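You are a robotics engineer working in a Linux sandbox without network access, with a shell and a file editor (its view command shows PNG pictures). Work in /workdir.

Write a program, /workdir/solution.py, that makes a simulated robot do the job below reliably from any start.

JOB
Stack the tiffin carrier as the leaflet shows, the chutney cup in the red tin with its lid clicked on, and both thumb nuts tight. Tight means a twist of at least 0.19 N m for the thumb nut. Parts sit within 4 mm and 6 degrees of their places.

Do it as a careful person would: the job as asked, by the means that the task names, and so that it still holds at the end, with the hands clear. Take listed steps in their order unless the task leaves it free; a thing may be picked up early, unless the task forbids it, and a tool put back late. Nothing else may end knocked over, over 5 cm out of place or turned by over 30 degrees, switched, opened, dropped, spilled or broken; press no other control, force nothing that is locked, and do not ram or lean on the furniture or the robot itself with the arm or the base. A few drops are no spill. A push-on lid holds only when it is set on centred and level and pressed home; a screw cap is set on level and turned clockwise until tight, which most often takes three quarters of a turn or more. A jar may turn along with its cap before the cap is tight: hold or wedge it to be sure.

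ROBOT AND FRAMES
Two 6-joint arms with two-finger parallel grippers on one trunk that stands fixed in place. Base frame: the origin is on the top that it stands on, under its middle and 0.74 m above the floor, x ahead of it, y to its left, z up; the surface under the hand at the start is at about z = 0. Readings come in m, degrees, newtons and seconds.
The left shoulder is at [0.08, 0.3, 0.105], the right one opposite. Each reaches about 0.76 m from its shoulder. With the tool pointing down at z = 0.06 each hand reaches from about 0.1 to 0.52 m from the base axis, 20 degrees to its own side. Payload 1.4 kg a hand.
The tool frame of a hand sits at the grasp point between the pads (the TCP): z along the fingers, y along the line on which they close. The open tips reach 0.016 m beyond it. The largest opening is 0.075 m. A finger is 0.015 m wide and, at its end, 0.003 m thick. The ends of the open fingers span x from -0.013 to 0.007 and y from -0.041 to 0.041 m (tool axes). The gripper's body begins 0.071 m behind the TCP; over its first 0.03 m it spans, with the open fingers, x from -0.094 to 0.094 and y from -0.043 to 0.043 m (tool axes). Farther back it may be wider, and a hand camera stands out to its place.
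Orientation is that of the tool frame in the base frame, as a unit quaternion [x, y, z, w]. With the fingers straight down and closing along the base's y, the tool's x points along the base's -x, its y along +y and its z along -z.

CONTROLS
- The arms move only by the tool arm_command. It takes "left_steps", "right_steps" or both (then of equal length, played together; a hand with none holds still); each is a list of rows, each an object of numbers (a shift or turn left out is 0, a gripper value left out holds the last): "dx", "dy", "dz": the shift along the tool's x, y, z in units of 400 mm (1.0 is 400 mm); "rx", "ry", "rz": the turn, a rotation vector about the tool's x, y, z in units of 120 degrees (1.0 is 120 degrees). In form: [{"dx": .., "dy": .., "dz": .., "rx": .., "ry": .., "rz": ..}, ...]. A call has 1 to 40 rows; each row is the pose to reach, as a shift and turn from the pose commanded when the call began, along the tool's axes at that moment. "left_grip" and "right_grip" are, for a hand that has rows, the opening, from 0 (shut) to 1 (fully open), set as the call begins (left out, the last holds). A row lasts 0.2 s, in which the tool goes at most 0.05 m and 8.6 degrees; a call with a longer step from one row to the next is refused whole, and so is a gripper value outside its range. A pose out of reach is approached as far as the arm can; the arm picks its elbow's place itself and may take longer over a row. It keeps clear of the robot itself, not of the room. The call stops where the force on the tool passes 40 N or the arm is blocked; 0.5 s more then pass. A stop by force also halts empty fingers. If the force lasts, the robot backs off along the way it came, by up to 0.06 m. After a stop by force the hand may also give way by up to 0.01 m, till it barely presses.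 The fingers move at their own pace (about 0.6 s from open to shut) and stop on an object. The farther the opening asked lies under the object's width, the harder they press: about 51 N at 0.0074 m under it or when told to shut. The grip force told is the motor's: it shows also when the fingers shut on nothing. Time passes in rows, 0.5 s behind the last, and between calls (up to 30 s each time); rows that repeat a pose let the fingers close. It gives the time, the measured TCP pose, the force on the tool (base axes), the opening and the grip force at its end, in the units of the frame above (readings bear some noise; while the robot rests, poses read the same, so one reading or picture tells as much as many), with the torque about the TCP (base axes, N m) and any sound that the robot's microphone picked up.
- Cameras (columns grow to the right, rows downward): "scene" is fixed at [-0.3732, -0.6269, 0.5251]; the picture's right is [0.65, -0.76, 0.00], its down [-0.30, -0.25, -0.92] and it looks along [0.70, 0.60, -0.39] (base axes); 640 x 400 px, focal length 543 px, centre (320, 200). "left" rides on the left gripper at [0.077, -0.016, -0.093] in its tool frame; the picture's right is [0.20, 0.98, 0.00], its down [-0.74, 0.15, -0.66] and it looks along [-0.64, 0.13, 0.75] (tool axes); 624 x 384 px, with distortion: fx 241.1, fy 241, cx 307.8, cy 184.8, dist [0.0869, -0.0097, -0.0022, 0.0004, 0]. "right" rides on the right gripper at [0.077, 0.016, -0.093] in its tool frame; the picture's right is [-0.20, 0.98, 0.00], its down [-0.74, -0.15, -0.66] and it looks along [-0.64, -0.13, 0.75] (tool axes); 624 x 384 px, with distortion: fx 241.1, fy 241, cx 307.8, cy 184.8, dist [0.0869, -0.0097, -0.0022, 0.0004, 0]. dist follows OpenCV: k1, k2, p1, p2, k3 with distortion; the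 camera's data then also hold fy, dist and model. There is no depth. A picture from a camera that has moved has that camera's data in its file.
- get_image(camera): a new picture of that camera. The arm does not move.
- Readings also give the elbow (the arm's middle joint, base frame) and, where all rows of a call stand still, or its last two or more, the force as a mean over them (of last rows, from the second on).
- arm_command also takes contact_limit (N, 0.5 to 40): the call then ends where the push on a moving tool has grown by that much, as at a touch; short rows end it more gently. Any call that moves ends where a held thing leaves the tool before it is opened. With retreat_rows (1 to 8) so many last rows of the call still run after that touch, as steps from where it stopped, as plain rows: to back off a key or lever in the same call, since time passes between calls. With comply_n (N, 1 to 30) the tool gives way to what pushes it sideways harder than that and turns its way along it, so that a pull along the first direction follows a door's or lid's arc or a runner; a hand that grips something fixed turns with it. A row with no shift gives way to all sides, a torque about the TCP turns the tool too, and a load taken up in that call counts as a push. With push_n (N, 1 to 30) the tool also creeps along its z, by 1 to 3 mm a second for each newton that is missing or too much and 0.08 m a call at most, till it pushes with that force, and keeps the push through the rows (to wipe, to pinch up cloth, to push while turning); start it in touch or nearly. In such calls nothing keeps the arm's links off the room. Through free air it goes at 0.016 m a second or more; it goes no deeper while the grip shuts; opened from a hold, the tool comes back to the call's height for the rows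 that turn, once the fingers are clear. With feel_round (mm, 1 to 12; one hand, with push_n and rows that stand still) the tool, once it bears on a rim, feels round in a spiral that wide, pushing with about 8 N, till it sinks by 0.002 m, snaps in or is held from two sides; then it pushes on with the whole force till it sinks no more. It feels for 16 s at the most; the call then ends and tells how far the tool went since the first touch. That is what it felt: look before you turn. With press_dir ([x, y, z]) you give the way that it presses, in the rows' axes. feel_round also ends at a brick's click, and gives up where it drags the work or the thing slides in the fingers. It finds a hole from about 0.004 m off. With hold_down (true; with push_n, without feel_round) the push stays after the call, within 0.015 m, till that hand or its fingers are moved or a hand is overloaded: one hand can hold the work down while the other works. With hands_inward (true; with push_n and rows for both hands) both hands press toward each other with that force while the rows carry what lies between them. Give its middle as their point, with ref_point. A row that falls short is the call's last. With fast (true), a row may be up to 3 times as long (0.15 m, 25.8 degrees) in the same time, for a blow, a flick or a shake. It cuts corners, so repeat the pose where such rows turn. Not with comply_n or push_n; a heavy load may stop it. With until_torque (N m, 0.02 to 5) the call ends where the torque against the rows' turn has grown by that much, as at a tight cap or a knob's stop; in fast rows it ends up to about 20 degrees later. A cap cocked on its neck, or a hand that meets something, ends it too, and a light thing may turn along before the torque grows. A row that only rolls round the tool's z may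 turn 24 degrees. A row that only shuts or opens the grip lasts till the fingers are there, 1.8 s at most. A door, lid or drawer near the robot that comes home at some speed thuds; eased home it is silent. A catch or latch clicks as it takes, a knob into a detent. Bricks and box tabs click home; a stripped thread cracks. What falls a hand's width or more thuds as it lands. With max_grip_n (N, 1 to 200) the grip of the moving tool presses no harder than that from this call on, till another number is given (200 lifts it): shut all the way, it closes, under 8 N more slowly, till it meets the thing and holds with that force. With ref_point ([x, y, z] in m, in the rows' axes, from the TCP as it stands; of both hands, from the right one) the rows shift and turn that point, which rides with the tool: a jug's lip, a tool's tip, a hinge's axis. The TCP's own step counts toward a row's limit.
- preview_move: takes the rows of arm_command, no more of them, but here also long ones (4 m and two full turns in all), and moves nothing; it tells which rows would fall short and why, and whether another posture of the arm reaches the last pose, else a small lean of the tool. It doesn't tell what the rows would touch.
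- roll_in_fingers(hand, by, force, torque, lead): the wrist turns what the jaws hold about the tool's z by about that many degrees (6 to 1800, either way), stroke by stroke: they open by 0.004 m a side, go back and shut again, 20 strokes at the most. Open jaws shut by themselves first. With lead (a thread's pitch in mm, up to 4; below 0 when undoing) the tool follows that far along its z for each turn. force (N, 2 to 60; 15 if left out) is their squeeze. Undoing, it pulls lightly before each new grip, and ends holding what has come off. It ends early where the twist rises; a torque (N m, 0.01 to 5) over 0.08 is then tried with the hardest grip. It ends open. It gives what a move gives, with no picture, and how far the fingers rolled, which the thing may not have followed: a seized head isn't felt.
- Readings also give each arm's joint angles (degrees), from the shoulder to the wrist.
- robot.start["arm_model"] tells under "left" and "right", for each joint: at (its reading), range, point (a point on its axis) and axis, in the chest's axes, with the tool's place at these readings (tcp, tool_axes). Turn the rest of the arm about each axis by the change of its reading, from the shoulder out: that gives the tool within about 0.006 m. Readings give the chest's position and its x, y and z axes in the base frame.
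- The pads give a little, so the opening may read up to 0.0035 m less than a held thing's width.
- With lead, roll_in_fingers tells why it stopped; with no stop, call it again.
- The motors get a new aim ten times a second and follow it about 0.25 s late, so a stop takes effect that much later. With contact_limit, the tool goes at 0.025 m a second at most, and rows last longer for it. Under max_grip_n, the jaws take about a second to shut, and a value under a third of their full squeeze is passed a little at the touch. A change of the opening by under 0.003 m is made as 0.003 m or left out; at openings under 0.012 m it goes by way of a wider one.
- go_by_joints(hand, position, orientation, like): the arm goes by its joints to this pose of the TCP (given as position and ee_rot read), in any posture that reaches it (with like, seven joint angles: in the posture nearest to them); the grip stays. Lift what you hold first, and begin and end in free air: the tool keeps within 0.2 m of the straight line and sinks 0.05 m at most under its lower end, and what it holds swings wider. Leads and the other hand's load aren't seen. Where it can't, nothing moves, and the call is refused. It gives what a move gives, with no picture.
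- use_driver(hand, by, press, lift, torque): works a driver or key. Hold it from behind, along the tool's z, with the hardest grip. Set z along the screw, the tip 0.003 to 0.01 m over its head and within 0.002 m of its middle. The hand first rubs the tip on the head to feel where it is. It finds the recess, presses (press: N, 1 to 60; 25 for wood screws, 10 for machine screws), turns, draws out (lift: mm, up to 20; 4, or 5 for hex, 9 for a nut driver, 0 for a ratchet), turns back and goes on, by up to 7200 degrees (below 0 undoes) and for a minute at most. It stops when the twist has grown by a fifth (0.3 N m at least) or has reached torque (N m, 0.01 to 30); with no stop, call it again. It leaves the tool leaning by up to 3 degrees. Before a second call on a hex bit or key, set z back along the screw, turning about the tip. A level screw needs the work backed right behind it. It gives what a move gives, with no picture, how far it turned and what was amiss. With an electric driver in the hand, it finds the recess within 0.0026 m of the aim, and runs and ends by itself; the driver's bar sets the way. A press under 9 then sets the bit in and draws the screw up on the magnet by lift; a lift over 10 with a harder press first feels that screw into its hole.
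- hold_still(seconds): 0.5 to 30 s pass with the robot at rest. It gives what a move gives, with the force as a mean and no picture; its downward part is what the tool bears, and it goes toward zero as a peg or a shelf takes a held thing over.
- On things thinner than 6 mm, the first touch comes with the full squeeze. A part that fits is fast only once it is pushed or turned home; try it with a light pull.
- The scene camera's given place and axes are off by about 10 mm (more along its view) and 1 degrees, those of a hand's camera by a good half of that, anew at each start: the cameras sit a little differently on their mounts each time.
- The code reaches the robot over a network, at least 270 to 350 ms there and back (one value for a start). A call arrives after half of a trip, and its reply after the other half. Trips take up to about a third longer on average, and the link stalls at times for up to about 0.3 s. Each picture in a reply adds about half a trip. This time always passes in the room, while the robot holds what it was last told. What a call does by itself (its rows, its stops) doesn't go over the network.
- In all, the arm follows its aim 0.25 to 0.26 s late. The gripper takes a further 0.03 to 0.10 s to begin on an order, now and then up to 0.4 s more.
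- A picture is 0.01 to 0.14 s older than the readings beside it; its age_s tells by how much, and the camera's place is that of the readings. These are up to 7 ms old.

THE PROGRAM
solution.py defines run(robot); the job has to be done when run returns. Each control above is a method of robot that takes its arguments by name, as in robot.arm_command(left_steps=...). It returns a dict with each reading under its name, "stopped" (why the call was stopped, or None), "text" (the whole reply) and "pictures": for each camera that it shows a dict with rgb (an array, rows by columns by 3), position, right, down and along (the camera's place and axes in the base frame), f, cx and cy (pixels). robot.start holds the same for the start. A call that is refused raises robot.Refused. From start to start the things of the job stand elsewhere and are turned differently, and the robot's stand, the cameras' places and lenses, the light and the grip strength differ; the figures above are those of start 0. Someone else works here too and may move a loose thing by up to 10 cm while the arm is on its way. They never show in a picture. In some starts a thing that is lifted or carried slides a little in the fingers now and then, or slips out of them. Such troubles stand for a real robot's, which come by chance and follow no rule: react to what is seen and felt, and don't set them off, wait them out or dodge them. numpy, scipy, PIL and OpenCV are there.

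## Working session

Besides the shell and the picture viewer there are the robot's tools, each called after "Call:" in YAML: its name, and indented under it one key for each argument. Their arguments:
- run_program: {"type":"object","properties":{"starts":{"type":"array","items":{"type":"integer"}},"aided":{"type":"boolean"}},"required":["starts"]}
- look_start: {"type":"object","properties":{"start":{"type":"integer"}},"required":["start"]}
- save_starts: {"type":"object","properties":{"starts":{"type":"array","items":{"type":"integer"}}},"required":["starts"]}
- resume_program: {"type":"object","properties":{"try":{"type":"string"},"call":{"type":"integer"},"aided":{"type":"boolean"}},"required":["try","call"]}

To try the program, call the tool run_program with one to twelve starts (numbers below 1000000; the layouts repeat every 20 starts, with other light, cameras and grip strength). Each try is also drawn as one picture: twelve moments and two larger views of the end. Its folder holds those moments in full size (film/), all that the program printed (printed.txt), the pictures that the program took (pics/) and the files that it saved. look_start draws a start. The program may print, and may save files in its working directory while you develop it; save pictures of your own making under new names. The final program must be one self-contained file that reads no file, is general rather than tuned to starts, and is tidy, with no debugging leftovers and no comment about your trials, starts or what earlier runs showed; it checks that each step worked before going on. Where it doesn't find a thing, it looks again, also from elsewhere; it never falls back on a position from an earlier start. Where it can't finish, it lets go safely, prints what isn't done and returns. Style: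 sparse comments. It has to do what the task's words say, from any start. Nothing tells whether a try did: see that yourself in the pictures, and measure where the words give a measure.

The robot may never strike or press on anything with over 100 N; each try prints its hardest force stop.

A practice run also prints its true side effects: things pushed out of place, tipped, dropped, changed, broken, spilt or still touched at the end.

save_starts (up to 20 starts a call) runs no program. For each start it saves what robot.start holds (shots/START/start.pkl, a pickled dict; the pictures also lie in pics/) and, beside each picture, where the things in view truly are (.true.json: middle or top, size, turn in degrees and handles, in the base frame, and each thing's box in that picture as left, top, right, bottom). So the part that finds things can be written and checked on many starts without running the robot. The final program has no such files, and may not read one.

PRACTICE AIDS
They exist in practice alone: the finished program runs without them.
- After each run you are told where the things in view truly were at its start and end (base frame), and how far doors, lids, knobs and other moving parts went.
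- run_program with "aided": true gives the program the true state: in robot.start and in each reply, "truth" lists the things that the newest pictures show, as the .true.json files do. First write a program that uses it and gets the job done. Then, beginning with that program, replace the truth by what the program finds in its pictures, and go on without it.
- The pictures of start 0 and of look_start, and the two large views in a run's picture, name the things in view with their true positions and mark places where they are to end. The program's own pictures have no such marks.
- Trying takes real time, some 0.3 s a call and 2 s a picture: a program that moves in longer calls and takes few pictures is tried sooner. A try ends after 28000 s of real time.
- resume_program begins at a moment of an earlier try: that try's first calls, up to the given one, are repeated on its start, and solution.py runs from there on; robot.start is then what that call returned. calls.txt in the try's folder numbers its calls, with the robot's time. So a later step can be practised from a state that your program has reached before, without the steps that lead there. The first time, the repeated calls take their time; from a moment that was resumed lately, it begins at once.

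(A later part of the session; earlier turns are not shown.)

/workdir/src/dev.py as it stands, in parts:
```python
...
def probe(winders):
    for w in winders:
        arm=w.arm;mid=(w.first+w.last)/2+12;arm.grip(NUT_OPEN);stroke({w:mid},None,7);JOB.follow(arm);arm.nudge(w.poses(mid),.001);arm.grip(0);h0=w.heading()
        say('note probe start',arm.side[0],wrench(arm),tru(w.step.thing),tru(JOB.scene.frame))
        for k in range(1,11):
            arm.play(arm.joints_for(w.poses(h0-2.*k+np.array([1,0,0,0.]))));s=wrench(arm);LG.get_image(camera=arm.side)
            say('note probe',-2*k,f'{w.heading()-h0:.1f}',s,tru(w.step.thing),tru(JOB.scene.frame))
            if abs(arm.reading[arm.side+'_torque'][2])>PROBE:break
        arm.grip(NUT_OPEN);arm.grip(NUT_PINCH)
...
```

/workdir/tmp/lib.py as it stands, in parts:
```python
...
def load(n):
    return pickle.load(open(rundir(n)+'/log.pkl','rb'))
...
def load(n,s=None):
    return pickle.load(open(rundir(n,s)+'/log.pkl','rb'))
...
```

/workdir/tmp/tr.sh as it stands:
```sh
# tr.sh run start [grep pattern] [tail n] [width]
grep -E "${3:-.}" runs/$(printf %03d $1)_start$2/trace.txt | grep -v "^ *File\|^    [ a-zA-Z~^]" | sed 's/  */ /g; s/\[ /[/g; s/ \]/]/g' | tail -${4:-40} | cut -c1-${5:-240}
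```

View /workdir/runs/019_start0/film.png

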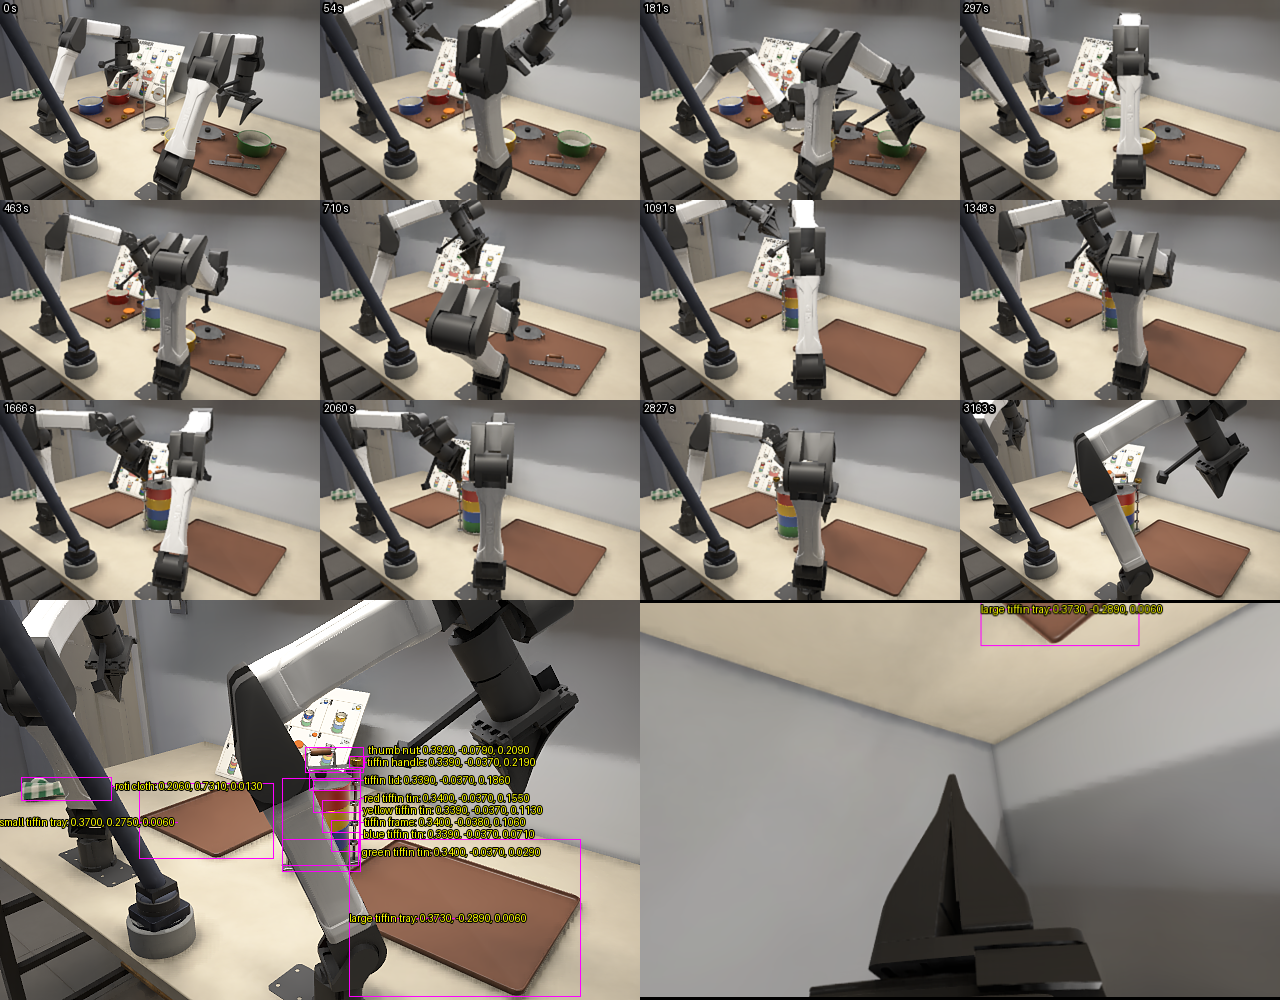

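```bash
cd /workdir && sh tmp/tr.sh 19 0 'note|wound|setback|short|TEXT|SNAP tight' 400 230 | awk '$1>=660' | head -100
```

```text
 664 1506.2 note first stroke 60.0
 669 1515.2 SNAP tightening the nuts 669
 676 1541.5 note sweeps [(-0.066, np.float64(-5.0), np.float64(-60.0), 50), (0.066, np.float64(-265.0), np.float64(-320.0), 50)]
 688 1573.8 wound l h 207.7 [312, 20, 208, 222, 50, 0] F[-3. 0.9 -1.2] Tz 0.11 o 25.6 g 8 r h 205.6 [444, 20, 208, 222, 99, 0] F[4.1 2.3 2.3] Tz 0.11 o 26.2 g 14 | frame [381.7 20.8 0.2 -0.4 0.2] [378, 20, 0, 213, 180, 0]
 691 1581.8 wound l h 207.4 [315, 22, 208, 222, -5, 0] F[-2.4 0.7 0.6] Tz 0.12 o 26.4 g 14 r h 206.2 [446, 10, 208, 222, 41, 0] F[4.6 1.8 0.7] Tz 0.10 o 25.6 g 7 | frame [381.8 19.3 0.2 -1.6 0.2] [380, 16, 0, 213, 175, 0]
 694 1590.1 wound l h 207.3 [313, 21, 207, 222, -60, 0] F[-3.4 -0.2 0.2] Tz 0.10 o 25.2 g 11 r h 206.0 [444, 5, 208, 222, 2, 0] F[5.1 2.2 1.7] Tz 0.10 o 25.2 g 9 | frame [382.1 17.3 0.3 -4.5 0.2] [379, 13, 0, 213, 173, 0]
 697 1598.3 wound l h 206.9 [318, 26, 207, 222, -114, 0] F[-2. 1.6 -0.7] Tz 0.10 o 26.4 g 15 r h 206.4 [445, -9, 208, 222, -54, 0] F[6.5 2.3 2.4] Tz 0.08 o 26.2 g 15 | frame [381.9 13.8 0.2 -7.8 0.2] [381, 8, 0, 213, 164, 0]
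 700 1606.5 wound l h 206.8 [314, 20, 207, 222, -168, 0] F[-3.4 2.6 0.5] Tz 0.13 o 25.2 g 10 r h 206.3 [443, -9, 208, 222, -50, 0] F[4.5 2.6 2.9] Tz 0.08 o 24.4 g 0 | frame [380.9 10.4 0.3 -7.3 0.2] [379, 6, 0, 213, 168, 0]
 703 1614.7 wound l h 206.8 [319, 22, 207, 221, 138, 0] F[-2.1 1.6 0.8] Tz 0.10 o 26.4 g 15 r h 206.7 [442, -24, 207, 222, -105, 0] F[6.2 1.9 3.] Tz 0.15 o 25.4 g 11 | frame [381.8 6. 0.2 -12. 0.2] [381, -1, 0, 213, 160, 0]
 706 1623.0 wound l h 206.6 [318, 19, 207, 221, 84, 0] F[-2.9 2. 0.4] Tz 0.10 o 25.2 g 10 r h 206.5 [443, -24, 207, 222, -105, 0] F[5.2 2.1 3.8] Tz 0.07 o 24.4 g 0 | frame [383.1 6.2 0.2 -14.3 0.2] [381, -2, 0, 213, 161, 0]
 709 1631.0 wound l h 206.4 [318, 23, 207, 221, 28, 0] F[-3.1 0.8 0.] Tz 0.12 o 26.4 g 15 r h 206.9 [442, -24, 207, 222, -106, 0] F[5.1 2.6 3.] Tz 0.05 o 24.8 g 0 | frame [381.5 4. 0.2 -15.6 0.2] [380, -1, 0, 213, 159, 0]
 712 1639.1 wound l h 206.2 [318, 23, 207, 221, -25, 0] F[-3.6 0.8 0.3] Tz 0.09 o 25.2 g 10 r h 206.7 [441, -25, 207, 222, -109, 0] F[4.7 1.6 3.2] Tz 0.08 o 24.0 g 0 | frame [381.5 3.9 0.2 -17.1 0.2] [379, -1, 0, 213, 159, 0]
 715 1647.0 wound l h 206.2 [317, 23, 206, 221, -77, 0] F[-3.6 0.3 -1.3] Tz 0.11 o 26.4 g 14 r h 206.7 [440, -25, 207, 222, -110, 0] F[5.3 2.8 3.1] Tz 0.09 o 24.0 g 1 | frame [381.2 1.8 0.2 -19. 0.3] [379, -1, 0, 213, 159, 0]
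 718 1655.0 wound l h 206.2 [318, 25, 206, 221, -132, 0] F[-3.1 1.6 -0.2] Tz 0.11 o 25.6 g 7 r h 206.5 [439, -28, 207, 222, -167, 0] F[5.4 1.6 1.5] Tz 0.12 o 25.8 g 9 | frame [380.3 -0.1 0.2 -21.5 0.2] [378, -2, 0, 213, 156, 0]
 721 1662.9 wound l h 206.1 [317, 23, 206, 221, 174, 0] F[-2.8 0.2 -0.4] Tz 0.09 o 26.4 g 14 r h 206.5 [438, -29, 207, 222, 149, 0] F[4.6 3.2 1.8] Tz 0.08 o 25.4 g 8 | frame [381. -2.2 0.3 -23.1 0.3] [378, -3, 0, 213, 157, 0]
 724 1671.0 wound l h 206.0 [316, 24, 206, 220, 120, 0] F[-3.7 0.8 -1.5] Tz 0.11 o 25.6 g 6 r h 206.4 [437, -29, 207, 221, 92, 0] F[4.7 2.7 2.2] Tz 0.10 o 26.2 g 14 | frame [379.6 -2.6 0.3 -23.8 0.2] [377, -3, 0, 213, 156, 0]
 727 1679.0 wound l h 205.9 [316, 25, 206, 220, 65, 0] F[-3.8 1.7 -0.4] Tz 0.10 o 26.4 g 15 r h 206.3 [436, -30, 207, 221, 41, 0] F[5.7 3.2 1.6] Tz 0.13 o 25.6 g 6 | frame [379.4 -3.5 0.3 -24.1 0.2] [376, -2, 0, 213, 155, 0]
 730 1687.6 wound l h 205.8 [316, 27, 206, 220, 12, 0] F[-2.6 -0.3 -0.5] Tz 0.05 o 25.4 g 10 r h 206.3 [435, -31, 207, 221, -13, 0] F[4.4 2.5 2.6] Tz 0.13 o 26.2 g 15 | frame [377.6 -2.3 0.3 -25.7 0.2] [375, -2, 0, 213, 154, 0]
 733 1695.6 wound l h 205.6 [315, 27, 205, 220, -43, 0] F[-2.4 0.2 0.7] Tz 0.11 o 26.4 g 15 r h 206.0 [433, -32, 207, 221, -67, 0] F[3.2 1. 1.7] Tz 0.07 o 25.6 g 6 | frame [377.8 -3. 0.3 -26.2 0.2] [374, -2, 0, 213, 154, 0]
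 736 1703.9 wound l h 205.5 [314, 26, 205, 220, -96, 0] F[-2.9 -0.2 0.3] Tz 0.10 o 25.4 g 10 r h 206.0 [432, -31, 206, 221, -122, 0] F[4.5 2.7 3.4] Tz 0.10 o 26.2 g 15 | frame [375.9 -2.2 0.4 -27.1 0.2] [373, -3, 0, 213, 154, 0]
 739 1711.9 wound l h 205.3 [313, 27, 205, 220, -155, 0] F[-3.7 0.1 -1.1] Tz 0.14 o 26.2 g 15 r h 205.8 [431, -32, 206, 221, -174, 0] F[4. 2. 2.4] Tz 0.09 o 25.4 g 6 | frame [375.8 -2.9 0.4 -27.2 0.2] [372, -3, 0, 213, 153, 0]
 742 1719.9 wound l h 205.3 [311, 27, 205, 220, 156, 0] F[-2.6 -0.5 -0.2] Tz 0.08 o 25.6 g 6 r h 205.8 [429, -33, 206, 221, 132, 0] F[4. 1.8 2.7] Tz 0.09 o 26.4 g 14 | frame [373.9 -2.6 0.4 -28.1 0.2] [370, -3, 0, 213, 153, 0]
 745 1728.0 wound l h 205.1 [310, 27, 205, 219, 100, 0] F[-3.7 0.1 -0.6] Tz 0.04 o 26.4 g 14 r h 205.4 [428, -33, 206, 220, 77, 0] F[4. 1.2 2.6] Tz 0.10 o 25.6 g 6 | frame [373. -3.6 0.4 -28. 0.2] [369, -3, 0, 213, 153, 0]
 748 1736.0 wound l h 205.0 [310, 28, 205, 219, 48, 0] F[-2.7 0.3 0.8] Tz 0.09 o 25.6 g 6 r h 205.5 [427, -34, 206, 220, 23, 0] F[3.4 1.9 3.] Tz 0.08 o 26.2 g 14 | frame [371.3 -3.2 0.4 -28.6 0.2] [368, -3, 0, 213, 152, 0]
 751 1744.2 wound l h 204.7 [310, 29, 205, 219, -7, 0] F[-3.1 0.9 -0.8] Tz 0.08 o 26.4 g 15 r h 205.0 [426, -34, 206, 220, -31, 0] F[4.5 1.5 3.4] Tz 0.08 o 25.6 g 6 | frame [370.7 -3. 0.4 -28.8 0.2] [368, -3, 0, 213, 151, 0]
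 754 1752.2 wound l h 204.5 [309, 29, 204, 219, -60, 0] F[-3.1 -0.4 0.7] Tz 0.11 o 25.6 g 6 r h 204.9 [424, -36, 205, 220, -86, 0] F[4.3 3.3 3.7] Tz 0.09 o 26.0 g 14 | frame [370.5 -3.1 0.4 -30. 0.2] [367, -3, 0, 213, 151, 0]
 757 1760.5 wound l h 204.2 [308, 30, 204, 219, -116, 0] F[-3.3 -0.2 -0.3] Tz 0.09 o 26.4 g 14 r h 204.6 [422, -36, 205, 220, -139, 0] F[3.3 2. 1.6] Tz 0.13 o 25.4 g 7 | frame [369.4 -3.5 0.4 -30.4 0.2] [365, -3, 0, 213, 150, 0]
 760 1768.5 wound l h 204.3 [308, 31, 204, 219, -168, 0] F[-1.7 0.3 0.4] Tz 0.09 o 25.6 g 6 r h 204.7 [421, -37, 205, 220, 168, 0] F[3.5 1.7 3.] Tz 0.13 o 26.2 g 15 | frame [367.6 -3. 0.4 -31.4 0.2] [364, -3, 0, 213, 149, 0]
 763 1776.8 wound l h 204.1 [307, 32, 204, 219, 135, 0] F[-3.5 0.2 -2.1] Tz 0.09 o 26.2 g 14 r h 204.5 [419, -37, 205, 220, 113, 0] F[3. 0.9 3.8] Tz 0.11 o 25.4 g 6 | frame [366.9 -3.6 0.4 -31.8 0.2] [363, -3, 0, 213, 148, 0]
 766 1785.1 wound l h 204.1 [307, 32, 204, 218, 84, 0] F[-2.6 0.2 0.] Tz 0.09 o 25.6 g 6 r h 204.5 [419, -38, 205, 219, 59, 0] F[4.6 1.3 2.2] Tz 0.06 o 26.2 g 14 | frame [365.5 -3.3 0.4 -32.7 0.2] [363, -3, 0, 213, 148, 0]
 769 1793.1 wound l h 203.7 [307, 33, 204, 218, 28, 0] F[-2.8 -0.3 -0.1] Tz 0.10 o 26.4 g 14 r h 204.3 [418, -39, 205, 219, 5, 0] F[3.9 2.3 2.4] Tz 0.10 o 25.4 g 6 | frame [365.1 -3.2 0.4 -33.3 0.2] [363, -3, 0, 213, 147, 0]
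 772 1801.3 wound l h 203.6 [307, 33, 204, 218, -24, 0] F[-2.1 0.6 -0.6] Tz 0.08 o 25.6 g 6 r h 204.3 [417, -40, 205, 219, -49, 0] F[5.1 1.5 2.9] Tz 0.09 o 26.2 g 15 | frame [363.8 -2.8 0.4 -33.4 0.2] [362, -4, 0, 213, 147, 0]
 775 1809.2 wound l h 203.5 [305, 32, 203, 218, -80, 0] F[-2.5 0.5 -0.2] Tz 0.07 o 26.4 g 14 r h 204.0 [415, -41, 204, 219, -103, 0] F[4.1 1.4 2.5] Tz 0.10 o 25.6 g 7 | frame [363.8 -4. 0.4 -34.3 0.2] [360, -4, 0, 213, 147, 0]
 778 1817.6 wound l h 203.4 [304, 34, 203, 218, -132, 0] F[-3.7 0.4 -0.8] Tz 0.12 o 25.6 g 6 r h 204.0 [413, -41, 204, 219, -159, 0] F[4.1 1.2 3.1] Tz 0.11 o 26.2 g 14 | frame [362. -4.5 0.4 -34.6 0.1] [359, -3, 0, 213, 145, 0]
 781 1825.6 wound l h 203.1 [304, 35, 203, 218, 172, 0] F[-2.2 -1.2 -0.5] Tz 0.09 o 26.4 g 14 r h 203.7 [412, -41, 204, 219, 150, 0] F[3.6 2.4 2.7] Tz 0.10 o 25.6 g 6 | frame [360.9 -4.1 0.4 -35.4 0.2] [358, -3, 0, 213, 145, 0]
 784 1833.4 wound l h 203.1 [303, 34, 203, 217, 120, 0] F[-2.7 -1.2 -1.1] Tz 0.09 o 25.6 g 7 r h 203.7 [411, -42, 204, 219, 95, 0] F[3.7 0.9 3.1] Tz 0.10 o 26.4 g 15 | frame [359.1 -3. 0.4 -35.6 0.2] [357, -4, 0, 213, 145, 0]
 787 1841.4 wound l h 202.5 [303, 35, 203, 217, 120, 0] F[-2.4 -1.3 -0.7] Tz 0.07 o 25.6 g 7 r h 203.4 [410, -42, 204, 218, 41, 0] F[3.8 0.9 2.6] Tz 0.07 o 25.6 g 6 | frame [358.5 -3.3 0.4 -35.5 0.2] [356, -4, 0, 213, 144, 0]
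 790 1849.4 wound l h 202.2 [303, 35, 203, 217, 120, 0] F[-1.2 -2.1 -0.2] Tz 0.05 o 25.6 g 6 r h 203.3 [409, -43, 204, 218, -12, 0] F[3.9 0.4 1.3] Tz 0.11 o 26.0 g 14 | frame [358. -4.1 0.4 -36.1 0.1] [356, -4, 0, 213, 144, 0]
 793 1857.2 wound l h 201.9 [302, 35, 203, 217, 119, 0] F[-2.2 -2.5 -0.5] Tz 0.02 o 25.6 g 7 r h 203.0 [408, -44, 204, 218, -67, 0] F[4.3 1.8 2.4] Tz 0.09 o 25.4 g 7 | frame [357.4 -4. 0.4 -36.9 0.2] [355, -5, 0, 213, 143, 0]
 800 1873.5 note twisted l 0.12 54.2 h 202.0 [302, 35, 203, 217, 65, 0] F[-2.9 1.1 -0.3] Tz 0.13 o 26.0 g 30 frame [355, -4, 0, 213, 143, 0]
 806 1883.5 short stopped in row 4 (left hand): the torque grew by the amount asked; the commanded pose is n
 807 1884.5 note twisted l 0.12 57.3 stopped in row 4 (left hand): the torque h 202.2 [302, 36, 203, 217, 63, 0] F[0.5 2.3 0.6] Tz -0.11 o 24.8 g 31 frame [355, -4, 0, 213, 143, 0]
 814 1899.8 note twisted r 0.12 53.4 h 202.7 [407, -44, 203, 218, -120, 0] F[2.7 2. 2.6] Tz 0.11 o 26.0 g 27 frame [354, -4, 0, 213, 142, 0]
 821 1916.6 note twisted r 0.12 107.5 h 202.5 [407, -44, 203, 218, -174, 0] F[3.6 1.4 2.7] Tz 0.12 o 24.8 g 30 frame [355, -4, 0, 213, 142, 0]
 828 1935.5 note twisted r 0.12 161.9 h 202.4 [406, -45, 203, 218, 133, 0] F[2.6 0.5 2.9] Tz 0.09 o 26.0 g 28 frame [354, -5, 0, 213, 142, 0]
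 835 1950.1 note twisted r 0.12 215.3 h 202.2 [406, -45, 203, 217, 79, 0] F[3.4 3. 2.5] Tz 0.07 o 24.8 g 30 frame [354, -5, 0, 213, 142, 0]
 842 1965.6 note twisted r 0.12 269.1 h 202.1 [406, -46, 203, 217, 27, 0] F[3.7 1.4 3.1] Tz 0.12 o 26.0 g 27 frame [354, -5, 0, 213, 142, 0]
 848 1979.8 note twisted r 0.12 322.8 h 202.0 [406, -46, 203, 217, -29, 0] F[3.1 2.3 2.6] Tz 0.10 o 24.8 g 30 frame [354, -5, 0, 213, 142, 0]
 855 1994.8 note twisted r 0.12 376.2 h 201.8 [406, -46, 203, 217, -82, 0] F[3.2 2.3 3.] Tz 0.12 o 26.0 g 27 frame [354, -5, 0, 213, 142, 0]
 862 2010.9 note twisted r 0.12 430.1 h 201.6 [406, -46, 202, 217, -138, 0] F[3.2 0. 2.5] Tz 0.07 o 24.8 g 30 frame [354, -5, 0, 213, 142, 0]
 869 2025.8 note twisted r 0.12 483.8 h 201.5 [406, -46, 202, 217, 170, 0] F[4. 3. 2.3] Tz 0.10 o 26.0 g 28 frame [354, -5, 0, 213, 142, 0]
 876 2041.9 note twisted r 0.12 537.5 h 201.2 [406, -46, 202, 217, 114, 0] F[2.6 2.3 2.3] Tz 0.18 o 24.8 g 29 frame [354, -5, 0, 213, 142, 0]
 883 2059.7 note twisted r 0.12 590.8 h 201.0 [406, -46, 202, 216, 77, 0] F[4.2 0.7 3.4] Tz 0.15 o 24.8 g 29 frame [354, -5, 0, 213, 142, 0]
 890 2075.2 note twisted r 0.12 643.9 h 200.8 [407, -46, 202, 216, 45, 0] F[2.4 1.2 3.1] Tz 0.32 o 24.8 g 30 frame [354, -5, 0, 213, 142, 0]
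 897 2090.1 note twisted r 0.12 697.2 h 200.8 [406, -46, 202, 216, 21, 0] F[3.2 -0.1 3.9] Tz 0.30 o 25.6 g 30 frame [354, -6, 0, 213, 142, 0]
 902 2102.1 short stopped in row 14 (right hand): the torque grew by the amount asked; the commanded pose is
 903 2103.2 note twisted r 0.12 726.0 stopped in row 14 (right hand): the torq h 200.7 [414, -36, 202, 216, 20, 0] F[-3.4 -0.4 -2.8] Tz -0.07 o 13.6 g 0 frame [358, -1, 0, 213, 148, 0]
 911 2120.0 note twisted l 0.25 38.5 h 202.4 [303, 36, 203, 217, 23, 0] F[-3.1 0.1 0.2] Tz 0.06 o 25.2 g 26 frame [358, 0, 0, 213, 147, 0]
 918 2137.3 note twisted l 0.25 76.2 h 202.4 [302, 36, 203, 217, -15, 0] F[-1.6 0.4 -0.3] Tz 0.14 o 24.8 g 29 frame [358, 0, 0, 213, 147, 0]
 925 2154.3 note twisted l 0.25 113.9 h 202.4 [302, 37, 202, 217, -52, 0] F[-1.4 -0.5 -2.7] Tz 0.14 o 24.8 g 30 frame [358, 0, 0, 213, 147, 0]
 932 2171.9 note twisted l 0.25 151.9 h 202.4 [303, 37, 202, 217, -88, 0] F[-2.4 0.9 0.1] Tz 0.13 o 24.8 g 30 frame [357, 1, 0, 213, 146, 0]
 939 2189.2 note twisted l 0.25 190.1 h 202.4 [303, 37, 202, 217, -124, 0] F[-2.4 0. -4.9] Tz 0.15 o 24.8 g 30 frame [357, 1, 0, 213, 146, 0]
 946 2206.3 note twisted l 0.25 227.7 h 202.4 [303, 38, 202, 217, -160, 0] F[-1.8 -0.6 -2.2] Tz 0.17 o 24.8 g 30 frame [357, 1, 0, 213, 146, 0]
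 953 2228.8 note twisted l 0.25 265.4 h 202.4 [303, 39, 202, 217, 166, 0] F[-3.9 1.9 -0.1] Tz 0.18 o 24.8 g 30 frame [357, 1, 0, 213, 145, 0]
 960 2246.1 note twisted l 0.25 301.0 h 202.3 [305, 42, 202, 217, 133, 0] F[-3.3 1.8 -0.8] Tz 0.41 o 25.0 g 30 frame [358, 3, 0, 213, 143, 0]
 967 2263.4 note twisted l 0.25 337.4 h 202.2 [312, 50, 202, 217, 127, 0] F[-1.8 2.9 -2.8] Tz 0.11 o 25.2 g 27 frame [361, 7, 0, 213, 139, 0]
 973 2278.5 short stopped in row 30 (left hand): the held thing left the tool; the commanded pose is now the
 974 2279.5 note twisted l 0.25 368.2 stopped in row 30 (left hand): the held h 202.2 [317, 45, 202, 217, 128, 0] F[-0.3 1.4 0.7] Tz -0.02 o 0.6 g 1 frame [367, 3, 0, 213, 140, 0]
 974 2279.5 setback the first thumb nut doesn't get tight
 978 2282.9 note sweeps [(-0.066, np.float64(-15.0), np.float64(-110.0), 50), (0.066, np.float64(-260.0), np.float64(-355.0), 45)]
 993 2309.6 short stopped in row 4 (left hand): the torque grew by the amount asked; the commanded pose is n
 994 2310.6 note twisted l 0.12 1.5 stopped in row 4 (left hand): the torque h 202.0 [317, 46, 202, 217, 128, 0] F[0.3 1.3 -0.6] Tz -0.07 o 24.8 g 29 frame [367, 3, 0, 213, 139, 0]
1000 2320.2 setback the fingers didn't get the second thumb nut
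1068 2537.2 note sweeps [(-0.066, np.float64(-10.0), np.float64(-105.0), 55), (0.066, np.float64(-260.0), np.float64(-355.0), 45)]
1084 2581.1 note twisted l 0.12 95.2 h 201.6 [319, 43, 202, 217, 42, 0] F[-4.8 -2.9 0.2] Tz 0.31 o 25.2 g 26 frame [280, -10, 0, 213, 53, 0]
1091 2596.5 short stopped in row 17 (left hand): the held thing left the tool; the commanded pose is now the
1092 2597.6 note twisted l 0.12 138.9 stopped in row 17 (left hand): the held h 201.6 [331, 33, 202, 217, 38, 0] F[-0.4 -1.1 0.2] Tz 0.03 o 0.0 g 26 frame [286, -15, 0, 213, 47, 0]
1092 2597.6 setback the first thumb nut doesn't get tight
1104 2630.7 setback the first thumb nut isn't in its place
1118 2671.6 setback the fingers didn't get the first thumb nut
1152 2748.3 short stopped in row 5 (right hand): the held thing left the tool; the commanded pose is now the
1153 2749.4 setback it slipped out of the fingers
```

```bash
cd /workdir && sh tmp/tr.sh 19 3 'note|wound|setback|short|TEXT|SNAP tight' 400 230 | awk '$1>=520' | head -64
```

```text
 520 1218.7 note first stroke 80.0
 525 1228.3 SNAP tightening the nuts 525
 532 1246.1 note sweeps [(-0.066, np.float64(-5.0), np.float64(-110.0), 55), (0.066, np.float64(-270.0), np.float64(-375.0), 45)]
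 544 1280.3 wound l h 207.5 [350, -26, 208, 222, 33, 0] F[-6.1 2. 0.2] Tz 0.10 o 25.4 g 9 r h 207.6 [362, -158, 208, 222, 153, 0] F[-0.2 -4.7 -0.8] Tz 0.11 o 25.9 g 16 | frame [357.6 -87.8 0.7 -85.5 0.7] [356, -92, 0, 213, -85, 0]
 547 1292.2 wound l h 207.3 [351, -26, 207, 222, -73, 0] F[-6.9 1.2 0.5] Tz 0.07 o 25.2 g 15 r h 207.4 [359, -158, 207, 222, 54, 0] F[-0.5 -4.2 -1.3] Tz 0.09 o 25.4 g 13 | frame [357.4 -89.7 0.7 -85.6 0.7] [355, -92, 0, 213, -86, 
 550 1303.9 wound l h 207.0 [352, -26, 207, 222, 180, 0] F[-7.4 2.1 0.8] Tz 0.08 o 25.4 g 14 r h 207.1 [359, -158, 207, 222, -51, 0] F[-0.5 -4. -0.3] Tz 0.09 o 25.2 g 12 | frame [356.1 -90.5 0.7 -86.9 0.7] [355, -92, 0, 213, -87, 
 553 1315.5 wound l h 206.8 [352, -26, 207, 221, 72, 0] F[-5.8 1.1 -1.3] Tz 0.07 o 25.2 g 14 r h 206.9 [358, -158, 207, 221, -158, 0] F[0.7 -4.2 0.4] Tz 0.13 o 25.2 g 12 | frame [356.5 -91. 0.7 -87.3 0.7] [355, -92, 0, 213, -88, 0
 556 1327.2 wound l h 206.6 [352, -26, 206, 221, -36, 0] F[-6.3 3. -0.6] Tz 0.10 o 25.2 g 14 r h 206.7 [358, -158, 206, 221, 96, 0] F[0.5 -3.2 -3.4] Tz 0.11 o 25.2 g 14 | frame [356.6 -92.1 0.7 -88.1 0.7] [355, -92, 0, 213, -88, 0
 559 1338.7 wound l h 206.3 [353, -26, 206, 221, -144, 0] F[-5.7 1.1 -0.6] Tz 0.08 o 25.4 g 14 r h 206.4 [358, -158, 206, 221, -12, 0] F[-1.6 -3.3 0.] Tz 0.10 o 25.2 g 14 | frame [356.5 -91.6 0.7 -88.3 0.7] [355, -92, 0, 213, -88,
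 562 1350.3 wound l h 206.1 [353, -26, 206, 220, 108, 0] F[-7.7 0.9 0.4] Tz 0.07 o 25.2 g 15 r h 206.1 [357, -158, 206, 220, -121, 0] F[-1.7 -3.9 0.5] Tz 0.13 o 25.2 g 14 | frame [357.3 -92.4 0.7 -88.6 0.7] [355, -92, 0, 213, -88,
 565 1361.8 wound l h 205.9 [353, -27, 205, 220, 0, 0] F[-6.3 1.5 -0.1] Tz 0.08 o 25.2 g 13 r h 205.8 [358, -159, 205, 220, 132, 0] F[-0.8 -2.9 -3.8] Tz 0.13 o 25.2 g 15 | frame [356.8 -91.9 0.7 -89.1 0.7] [355, -93, 0, 213, -88, 
 568 1373.1 wound l h 205.6 [353, -28, 205, 220, -109, 0] F[-6.4 0.5 0.1] Tz 0.08 o 25.2 g 14 r h 205.5 [357, -160, 205, 220, 23, 0] F[-0.8 -3.7 -0.4] Tz 0.12 o 25.2 g 14 | frame [357.2 -92.9 0.7 -88.7 0.7] [355, -94, 0, 213, -88,
 571 1384.7 wound l h 205.3 [353, -27, 205, 219, 144, 0] F[-6.2 1.4 -0.1] Tz 0.08 o 25.4 g 14 r h 205.2 [357, -159, 205, 219, -85, 0] F[-1.5 -4. -0.4] Tz 0.09 o 25.2 g 14 | frame [356.5 -92.8 0.7 -88.4 0.7] [355, -93, 0, 213, -88,
 574 1396.3 wound l h 205.0 [353, -28, 205, 219, 36, 0] F[-6.2 1.8 0.] Tz 0.08 o 25.4 g 14 r h 204.9 [357, -160, 205, 219, 167, 0] F[-0.1 -4.6 -3.8] Tz 0.09 o 25.2 g 14 | frame [356.4 -93.3 0.7 -89.1 0.7] [355, -94, 0, 213, -88, 0
 577 1407.9 wound l h 204.8 [354, -28, 204, 219, -72, 0] F[-5.9 0.9 0.1] Tz 0.09 o 25.4 g 14 r h 204.6 [356, -160, 204, 219, 58, 0] F[-0.4 -4. 0.2] Tz 0.12 o 25.2 g 15 | frame [356.8 -93.3 0.7 -89.1 0.7] [355, -94, 0, 213, -89, 0]
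 580 1419.6 wound l h 204.5 [354, -29, 204, 219, 180, 0] F[-7.6 0.7 0.2] Tz 0.06 o 25.2 g 13 r h 204.3 [356, -161, 204, 219, -49, 0] F[0.2 -5.2 -0.2] Tz 0.09 o 25.2 g 12 | frame [357. -93.8 0.7 -90.3 0.7] [355, -95, 0, 213, -89, 0
 583 1431.1 wound l h 204.2 [353, -28, 204, 218, 72, 0] F[-6.9 0.9 0.6] Tz 0.11 o 25.2 g 14 r h 204.0 [355, -160, 204, 218, -157, 0] F[-0.4 -3.9 0.6] Tz 0.08 o 25.2 g 15 | frame [356.5 -94.1 0.7 -89.4 0.7] [354, -94, 0, 213, -89, 
 586 1442.8 wound l h 203.9 [353, -28, 203, 218, -36, 0] F[-7.6 1. 0.7] Tz 0.07 o 25.2 g 14 r h 203.7 [356, -160, 203, 218, 96, 0] F[-0.5 -4. -0.8] Tz 0.11 o 25.2 g 14 | frame [356. -95. 0.7 -89.4 0.7] [354, -94, 0, 213, -88, 0]
 589 1454.3 wound l h 203.6 [353, -29, 203, 218, -144, 0] F[-5.6 0. -0.3] Tz 0.07 o 25.2 g 13 r h 203.5 [356, -161, 203, 218, -13, 0] F[-0.8 -5.5 -0.6] Tz 0.11 o 25.2 g 14 | frame [356. -94.4 0.7 -89.2 0.7] [354, -95, 0, 213, -89,
 592 1465.9 wound l h 203.2 [355, -28, 203, 217, 108, 0] F[-6.3 2.4 -0.1] Tz 0.06 o 25.4 g 14 r h 203.1 [356, -160, 203, 217, -121, 0] F[0.1 -4. -3.7] Tz 0.11 o 25.2 g 14 | frame [355.8 -95.1 0.7 -90.1 0.7] [355, -95, 0, 213, -90,
 593 1470.3 short out of reach, approached as far as the arm can: row 17 (row 17: the arm would meet the other arm; short by 0.01 m and 4.0 degrees)
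 596 1473.8 short out of reach, approached as far as the arm can: row 1 (row 1: the arm would meet the other arm; short by 0.009 m and 3.0 degrees)
 597 1474.8 setback a hand couldn't follow its way
 599 1477.4 short out of reach, approached as far as the arm can: row 2 (row 2: the arm would meet the other arm; short by 0.009 m and 1.0 degrees)
 608 1495.4 note sweeps [(-0.066, np.float64(-5.0), np.float64(-105.0), 45), (0.066, np.float64(-280.0), np.float64(-380.0), 30)]
 622 1535.8 note twisted l 0.12 96.2 h 202.6 [355, -27, 203, 217, 7, 0] F[-6.8 3.4 0.3] Tz 0.09 o 25.2 g 26 frame [356, -93, 0, 213, -90, 0]
 627 1553.1 note twisted l 0.12 192.4 h 202.3 [354, -26, 202, 217, -88, 0] F[-6.1 3.7 0.4] Tz 0.07 o 25.9 g 27 frame [356, -92, 0, 213, -89, 0]
 634 1573.1 note twisted l 0.12 287.7 h 202.0 [354, -26, 202, 217, -176, 0] F[-4.7 1.6 -3.7] Tz 0.13 o 25.0 g 28 frame [356, -92, 0, 213, -89, 0]
 640 1592.4 note twisted l 0.12 382.4 h 201.7 [356, -27, 202, 216, 115, 0] F[-5. 2.3 -0.4] Tz 0.25 o 25.0 g 27 frame [356, -93, 0, 213, -90, 0]
 647 1612.4 short stopped in row 32 (left hand): the held thing left the tool; the commanded pose is now the
 648 1613.5 note twisted l 0.12 471.4 stopped in row 32 (left hand): the held h 201.5 [357, -35, 202, 216, 98, 0] F[0.2 0.5 0.8] Tz 0.00 o 0.0 g 43 frame [348, -100, 0, 213, -98, 0]
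 648 1613.5 setback the first thumb nut doesn't get tight
 659 1648.1 setback the first thumb nut isn't in its place
 681 1703.4 setback the frame isn't where it was
 682 1710.2 short stopped in row 15 (left hand): the held thing left the tool; the commanded pose is now the
 683 1711.2 setback it slipped out of the fingers
 760 2035.0 short stopped in row 31 (left hand): the arm was blocked; the commanded pose is now the measured
 761 2036.1 setback stopped in row 31 (left hand): the arm was blocked; the commanded pose is now the measured one
```

```bash
cd /workdir && cat tmp/lib.py | head -40; cat > tmp/rd.py <<'E'
# rd.py run start a b : readings per call
import sys,pickle,numpy as np
L=pickle.load(open(f'runs/{int(sys.argv[1]):03d}_start{sys.argv[2]}/log.pkl','rb'))
np.set_printoptions(precision=2,suppress=True,linewidth=200)
for i in range(int(sys.argv[3]),int(sys.argv[4])+1):
    n,k,r,_=L[i]
    if n=='get_image':continue
    hs=[h for h in('left','right') if h+'_steps' in k or k.get('hand')==h]
    s=f"{i} {r['time_s']:.1f} {n[:3]} {''.join(h[0] for h in hs)} n{len(k.get(hs[0]+'_steps',[]))} g{k.get(hs[0]+'_grip',-1/75)*75:.0f}/{k.get('max_grip_n','')} u{k.get('until_torque','')}"
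    for h in('left','right'):s+=f" |{h[0]} F{np.array(r[h+'_contact_force'])} T{np.array(r[h+'_torque'])} o{r[h+'_opening']*1000:.1f} g{r[h+'_grip_force']:.0f}"
    print(' '.join(s.replace('[ ','[').split()),(r['stopped'] or '')[:50])
E
python tmp/rd.py 19 0 793 808; python tmp/rd.py 19 0 877 904;  python tmp/rd.py 19 0 947 974
```

```text
import pickle,cv2,numpy as np,glob,sys
np.set_printoptions(precision=4,suppress=True,linewidth=200)
def rundir(n):
    return glob.glob(f'/workdir/runs/{int(n):03d}_*')[0]
def load(n):
    return pickle.load(open(rundir(n)+'/log.pkl','rb'))
def pics(n):
    out=[];last=None
    for i,(name,k,r,note) in enumerate(load(n)):
        if 'left_position' in r:last=r
        for c,p in (r.get('pictures') or {}).items():
            p=dict(p)
            if p['rgb'].ndim<3:p['rgb']=cv2.imdecode(p['rgb'],1)
            p.update(cam=c,call=i,reading=last,truth=r.get('truth'),note=note);out.append(p)
    return out
def sheet(ims,cols,path='/workdir/tmp/a.png',scale=1):
    h=max(i.shape[0] for i in ims);w=max(i.shape[1] for i in ims)
    S=np.zeros((h*((len(ims)+cols-1)//cols),w*cols,3),np.uint8)
    for k,i in enumerate(ims):S[k//cols*h:k//cols*h+i.shape[0],k%cols*w:k%cols*w+i.shape[1]]=i
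    if scale!=1:S=cv2.resize(S,None,fx=scale,fy=scale,interpolation=cv2.INTER_CUBIC if scale>1 else cv2.INTER_AREA)
    cv2.imwrite(path,S[:,:,::-1])
def use(*names):
    for n in names: exec(compile(open(f'/workdir/src/{n}.py').read(),f'/workdir/src/{n}.py','exec'),globals())
def rundir(n,s=None):
    return sorted(glob.glob(f'/workdir/runs/{int(n):03d}_start'+('*' if s is None else str(s))))[0]
def starts(n):
    return sorted(int(d.split('start')[-1]) for d in glob.glob(f'/workdir/runs/{int(n):03d}_start*'))
def load(n,s=None):
    return pickle.load(open(rundir(n,s)+'/log.pkl','rb'))
def pics(n,s=None):
    out=[];last=None
    for i,(name,k,r,note) in enumerate(load(n,s)):
        if 'left_position' in r:last=r
        for c,p in (r.get('pictures') or {}).items():
            p=dict(p)
            if p['rgb'].ndim<3:p['rgb']=cv2.imdecode(p['rgb'],1)
            p.update(cam=c,call=i,reading=last,truth=r.get('truth'),note=note);out.append(p)
    return out
def stated(p):
    return pose(Rotation.from_matrix(np.c_[p['right'],p['down'],p['along']]).as_matrix(),p['position'])
793 1857.2 arm r n15 g24/200 u |l F[-2.2 -2.5 -0.5] T[-0.03 -0.04 0.02] o25.6 g7 |r F[4.3 1.8 2.4] T[-0.03 0.01 0.09] o25.4 g7 
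794 1858.4 arm l n1 g38/200 u |l F[-1.1 -0.3 -0.5] T[-0.03 -0.01 -0.01] o38.4 g0 |r F[4.3 1.2 2.6] T[-0.05 0.05 0.1 ] o25.4 g7 
795 1861.9 arm l n13 g-1/ u |l F[1.3 3.8 -2.5] T[-0.04 0.02 -0.06] o38.4 g0 |r F[4.9 2.5 2.8] T[-0.03 0.07 0.09] o25.4 g7 
797 1864.0 arm l n3 g-1/ u |l F[-0.1 1.5 -1.5] T[-0.01 -0.01 0.04] o38.4 g0 |r F[3.9 1.8 2.1] T[-0.07 0.02 0.08] o25.4 g7 
798 1865.5 arm l n3 g-1/ u |l F[0.7 2.8 -1.4] T[-0.06 0. -0.05] o38.4 g0 |r F[4.8 2. 2.9] T[-0.06 0.08 0.08] o25.4 g7 
799 1866.9 arm l n1 g0/30 u |l F[1.5 4.4 -0.3] T[-0.16 -0.01 -0.08] o26.0 g30 |r F[3.8 0.8 1.6] T[0. 0.06 0.1 ] o25.4 g7 
800 1873.5 arm l n23 g-1/ u0.12 |l F[-2.9 1.1 -0.3] T[-0.01 -0.06 0.13] o26.0 g30 |r F[3.6 1.3 1.9] T[-0.08 0.07 0.09] o25.4 g6 
801 1874.8 arm l n1 g38/200 u |l F[-2.4 1.5 -2.7] T[-0.04 -0.02 0.1 ] o38.0 g0 |r F[3.8 1.3 1.1] T[-0.08 0.03 0.05] o25.4 g6 
802 1878.0 arm l n12 g-1/ u |l F[0.7 3.6 -3.5] T[-0.04 0.04 -0.07] o38.0 g0 |r F[4.1 1.9 1.7] T[-0.05 0.02 0.06] o25.4 g7 
804 1880.1 arm l n3 g-1/ u |l F[0.3 -2.1 -1.1] T[-0.03 0.01 -0.07] o38.0 g0 |r F[3.8 1.3 0.9] T[-0.02 0.05 0.11] o25.4 g6 
805 1881.7 arm l n1 g0/30 u |l F[2.1 -1.8 0. ] T[0. -0.03 -0.01] o24.6 g30 |r F[3.1 1.8 1.8] T[-0.01 0.05 0.04] o25.4 g7 
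806 1883.5 arm l n23 g-1/ u0.12 |l F[0.5 2.3 0.6] T[0.05 0.01 -0.11] o24.8 g31 |r F[0. 1. 0.] T[-0.09 -0.01 -0.05] o25.4 g7 stopped in row 4 (left hand): the torque grew by t
807 1884.5 go_ l n0 g-1/ u |l F[0.1 0.5 0.3] T[-0.04 0.02 -0.04] o24.8 g30 |r F[-0.5 -0.3 -0.3] T[-0.01 0.01 0.03] o25.4 g7 
808 1885.8 arm r n1 g38/200 u |l F[-1.2 1.1 -0.3] T[-0.03 0.01 -0.04] o24.8 g31 |r F[-0.4 0. -0.1] T[0.01 -0.04 0.02] o38.4 g0 
877 2042.9 arm r n1 g38/200 u |l F[-0.3 0.2 0.1] T[-0.1 -0.03 0.01] o24.8 g30 |r F[2.6 1.4 1.1] T[-0.01 0.02 0.07] o37.8 g0 
878 2046.1 arm r n12 g-1/ u |l F[0.1 0.4 -0.9] T[-0.07 0. 0.03] o24.8 g31 |r F[-5.6 -0.4 -4. ] T[-0.08 -0.05 -0.1 ] o37.8 g0 
880 2048.2 arm r n3 g-1/ u |l F[0.3 1.2 -1.5] T[-0.08 0.06 -0.01] o24.8 g31 |r F[3.6 1.1 2.1] T[-0.1 0.07 -0.05] o37.8 g0 
881 2049.7 arm r n3 g-1/ u |l F[-0.6 0.4 0.2] T[-0.05 0.01 -0.03] o24.8 g31 |r F[5.1 1.8 1.6] T[-0.08 0.06 -0.06] o37.8 g0 
882 2051.1 arm r n1 g0/30 u |l F[0.9 0.4 0.1] T[-0.06 0.07 0. ] o24.8 g30 |r F[5.1 2.4 3.2] T[-0.15 -0.06 -0.02] o26.0 g30 
883 2059.7 arm r n23 g-1/ u0.12 |l F[-0.3 0.6 0.2] T[-0.08 0. -0.03] o24.8 g30 |r F[4.2 0.7 3.4] T[-0.06 0.04 0.15] o24.8 g29 
884 2060.9 arm r n1 g38/200 u |l F[0.2 0.2 -0.3] T[-0.05 -0.02 0.01] o24.8 g31 |r F[3.2 0.7 1.9] T[-0.05 0.02 0.1 ] o37.8 g0 
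885 2064.2 arm r n12 g-1/ u |l F[-0.2 -0.3 0.1] T[-0.08 -0.04 0.01] o24.8 g30 |r F[-5.7 -1. -3.8] T[-0.03 -0.02 -0.06] o37.8 g0 
887 2066.3 arm r n3 g-1/ u |l F[-0.3 0.2 -0.2] T[-0.06 0.02 0.01] o24.8 g30 |r F[-3.8 -1. -2.5] T[-0.06 -0.02 -0.03] o37.8 g0 
888 2067.7 arm r n3 g-1/ u |l F[-0.4 0.7 -1. ] T[-0.06 0.01 0.01] o24.8 g30 |r F[-1.6 -0.9 -1.1] T[-0.03 0.01 -0.01] o37.8 g0 
889 2069.3 arm r n1 g0/30 u |l F[0.6 -0.3 0. ] T[0.08 0.04 -0.02] o24.8 g30 |r F[-2.6 -2.1 0. ] T[-0.04 -0.02 0.11] o26.0 g30 
890 2075.2 arm r n23 g-1/ u0.12 |l F[0.1 -0.3 0. ] T[-0.08 0.05 -0.04] o24.6 g30 |r F[2.4 1.2 3.1] T[-0.14 -0.09 0.32] o24.8 g30 
891 2076.4 arm r n1 g38/200 u |l F[0.8 1.5 0.8] T[-0.09 0.02 -0.04] o24.6 g30 |r F[2.5 1.4 3.2] T[-0.05 0.06 0.07] o37.8 g0 
892 2079.6 arm r n12 g-1/ u |l F[0. 0.9 -0.3] T[-0.04 0. 0.02] o24.6 g30 |r F[-6.2 -0.3 -2.8] T[-0.05 -0.03 -0.07] o37.8 g0 
894 2081.8 arm r n3 g-1/ u |l F[-0.3 -0.3 1.2] T[-0.05 0.03 -0.02] o24.6 g31 |r F[-5.5 -1.3 -4.2] T[-0.02 -0.02 -0.04] o37.8 g0 
895 2083.2 arm r n3 g-1/ u |l F[0.4 -0.2 -0.2] T[-0.07 0.01 -0.01] o24.6 g31 |r F[-5.7 -0.9 -3.7] T[0.01 0.01 -0.04] o37.8 g0 
896 2084.6 arm r n1 g0/30 u |l F[0.4 0.2 -0.2] T[-0.06 0.01 0.06] o24.6 g30 |r F[-3.7 0. 0.6] T[-0.01 -0.13 -0.01] o26.0 g28 
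897 2090.1 arm r n23 g-1/ u0.12 |l F[0.3 0.2 -0.3] T[-0.06 0.02 -0.02] o24.6 g31 |r F[3.2 -0.1 3.9] T[0. 0.12 0.3 ] o25.6 g30 
898 2091.3 arm r n1 g38/200 u |l F[0.1 -0.6 0.3] T[-0.05 0. 0. ] o24.6 g30 |r F[3.4 -0.7 2.3] T[-0.06 0.07 0.09] o37.6 g0 
899 2094.5 arm r n12 g-1/ u |l F[-0.2 -0.4 -0.6] T[-0.05 0.03 0.02] o24.6 g30 |r F[-5.2 -1.1 -4.2] T[-0.02 -0.04 -0.1 ] o37.6 g0 
901 2096.7 arm r n1 g0/30 u |l F[0.7 0.5 -0.2] T[-0.09 0.01 -0.02] o24.6 g30 |r F[-6.7 0. -0.3] T[-0.04 -0.17 -0.12] o24.8 g30 
902 2102.1 arm r n23 g-1/ u0.12 |l F[-0.6 0. -0.3] T[-0.06 0.02 -0.01] o24.6 g30 |r F[-3.4 -0.4 -2.8] T[-0.01 -0.07 -0.07] o13.6 g0 stopped in row 14 (right hand): the torque grew by
903 2103.2 go_ r n0 g-1/ u |l F[0.2 -0.8 0. ] T[0.04 0.05 -0.01] o24.6 g30 |r F[0.8 -0.3 0.9] T[-0.04 0.03 0.03] o0.0 g17 
904 2104.4 arm l n1 g38/200 u |l F[0.6 -0.1 -0.6] T[0.01 -0.01 0.01] o37.6 g0 |r F[0.6 0.1 0.6] T[-0.04 0.02 0.03] o0.0 g17 
947 2207.7 arm l n1 g38/200 u |l F[-1.7 0.1 -0.9] T[-0.06 -0.04 0.06] o37.8 g0 |r F[-0.6 -0.9 -0.2] T[0. 0.01 -0.01] o0.0 g17 
948 2210.6 arm l n10 g-1/ u |l F[0.6 3. -3.5] T[-0.08 -0.01 -0.09] o37.8 g0 |r F[1.3 0.6 -0.3] T[-0.04 0.04 0.03] o0.0 g17 
950 2212.7 arm l n3 g-1/ u |l F[0. 2.3 -3.1] T[0.01 0.01 -0.05] o37.8 g0 |r F[0.6 0.1 -0.2] T[-0.02 0.04 0.03] o0.0 g17 
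951 2214.1 arm l n3 g-1/ u |l F[0.4 2.7 -3.4] T[-0.04 0.01 -0.09] o37.8 g0 |r F[0.6 0.1 0.8] T[-0.03 0.04 0.03] o0.0 g16 
952 2215.7 arm l n1 g0/30 u |l F[1.2 1.9 -0.5] T[-0.1 -0.03 -0.03] o24.8 g29 |r F[0.5 -0.4 1.6] T[-0.03 0.02 0.01] o0.0 g17 
953 2228.8 arm l n37 g-1/ u0.25 |l F[-3.9 1.9 -0.1] T[-0.09 -0.05 0.18] o24.8 g30 |r F[0.2 1.1 -1.1] T[0.01 0.02 0. ] o0.0 g17 
954 2230.0 arm l n1 g38/200 u |l F[-2.6 1.4 -3.3] T[-0.03 0. 0.09] o37.8 g0 |r F[-0.4 -0.1 -0.4] T[-0.01 0.01 0.02] o0.0 g17 
955 2232.8 arm l n10 g-1/ u |l F[0.2 5.2 -3.9] T[-0.02 -0.02 -0.06] o37.8 g0 |r F[1. -0.1 -0.1] T[-0.03 0.02 0.02] o0.0 g17 
957 2235.0 arm l n3 g-1/ u |l F[0.4 -0.4 -1. ] T[-0.05 0.04 0.02] o37.8 g0 |r F[-0.2 0.2 0.2] T[-0.03 -0.01 0.02] o0.0 g17 
958 2236.4 arm l n3 g-1/ u |l F[-0.6 1. 0.5] T[0.01 0.02 -0.05] o37.8 g0 |r F[0. -1. 0.3] T[-0.02 0.05 -0.01] o0.0 g17 
959 2238.1 arm l n1 g0/30 u |l F[-1.6 2.4 0. ] T[-0.15 0. -0.02] o24.8 g30 |r F[-0.1 -0.4 1.3] T[0.02 0.01 0.04] o0.0 g17 
960 2246.1 arm l n36 g-1/ u0.25 |l F[-3.3 1.8 -0.8] T[-0.16 0.04 0.41] o25.0 g30 |r F[-0.7 -1. 0.5] T[0.04 -0.04 0. ] o0.0 g16 
961 2247.1 arm l n1 g38/200 u |l F[-2.4 1.6 -1.6] T[-0.01 -0.04 0.06] o38.0 g0 |r F[0.2 0.5 -0.4] T[0.03 0. 0.02] o0.0 g17 
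962 2249.9 arm l n10 g-1/ u |l F[-0.4 3.1 -3. ] T[-0.05 -0.01 -0.09] o38.0 g0 |r F[0.4 0. 0.7] T[-0.02 0.02 0.04] o0.0 g17 
964 2252.1 arm l n3 g-1/ u |l F[-0.2 -2.6 2.2] T[0.05 0.04 0.06] o38.0 g0 |r F[0.7 -0.8 -0.8] T[-0.02 0.02 0.03] o0.0 g16 
965 2253.5 arm l n3 g-1/ u |l F[-0.7 -0.9 0.5] T[-0.06 -0.04 0.04] o38.0 g0 |r F[0.3 0.6 -0.1] T[0.03 0.01 0.06] o0.0 g17 
966 2255.1 arm l n1 g0/30 u |l F[-1.2 -1. 1.1] T[0.01 -0.08 0.07] o25.2 g26 |r F[-0.1 -0.3 0. ] T[-0.02 0.03 0.02] o0.0 g16 
967 2263.4 arm l n37 g-1/ u0.25 |l F[-1.8 2.9 -2.8] T[-0.11 0.01 0.11] o25.2 g27 |r F[0. -0.3 -0.2] T[-0.02 -0.03 -0.01] o0.0 g17 
968 2264.6 arm l n1 g38/200 u |l F[-0.8 0.5 -3.8] T[-0.01 -0.03 0.07] o38.2 g0 |r F[0.7 0. 0.3] T[-0.03 0. 0.01] o0.0 g17 
969 2267.6 arm l n10 g-1/ u |l F[-0.4 2.9 -3.5] T[-0.05 0.01 -0.03] o38.2 g0 |r F[-0.8 0.1 0.3] T[0.03 0.05 0.03] o0.0 g17 
971 2269.8 arm l n3 g-1/ u |l F[-0.3 -4.3 2.4] T[0.02 0.04 0.06] o38.2 g0 |r F[-0.7 -0.2 0.2] T[0.01 0.05 -0.02] o0.0 g16 
972 2271.2 arm l n1 g0/30 u |l F[0.4 -3.9 3.3] T[0.12 0.02 0.09] o25.0 g30 |r F[0.2 -0.2 -0.1] T[-0.06 0.06 0.02] o0.0 g16 
973 2278.5 arm l n37 g-1/ u0.25 |l F[-0.3 1.4 0.7] T[-0.01 -0.02 -0.02] o0.6 g1 |r F[0.2 -0.6 1. ] T[-0.03 0. -0.01] o0.0 g16 stopped in row 30 (left hand): the held thing left
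974 2279.5 go_ l n0 g-1/ u |l F[-0.6 0.2 1.2] T[-0.01 -0.01 0. ] o0.6 g1 |r F[0. -1. 0.5] T[0. -0.02 -0.04] o0.0 g18 
```

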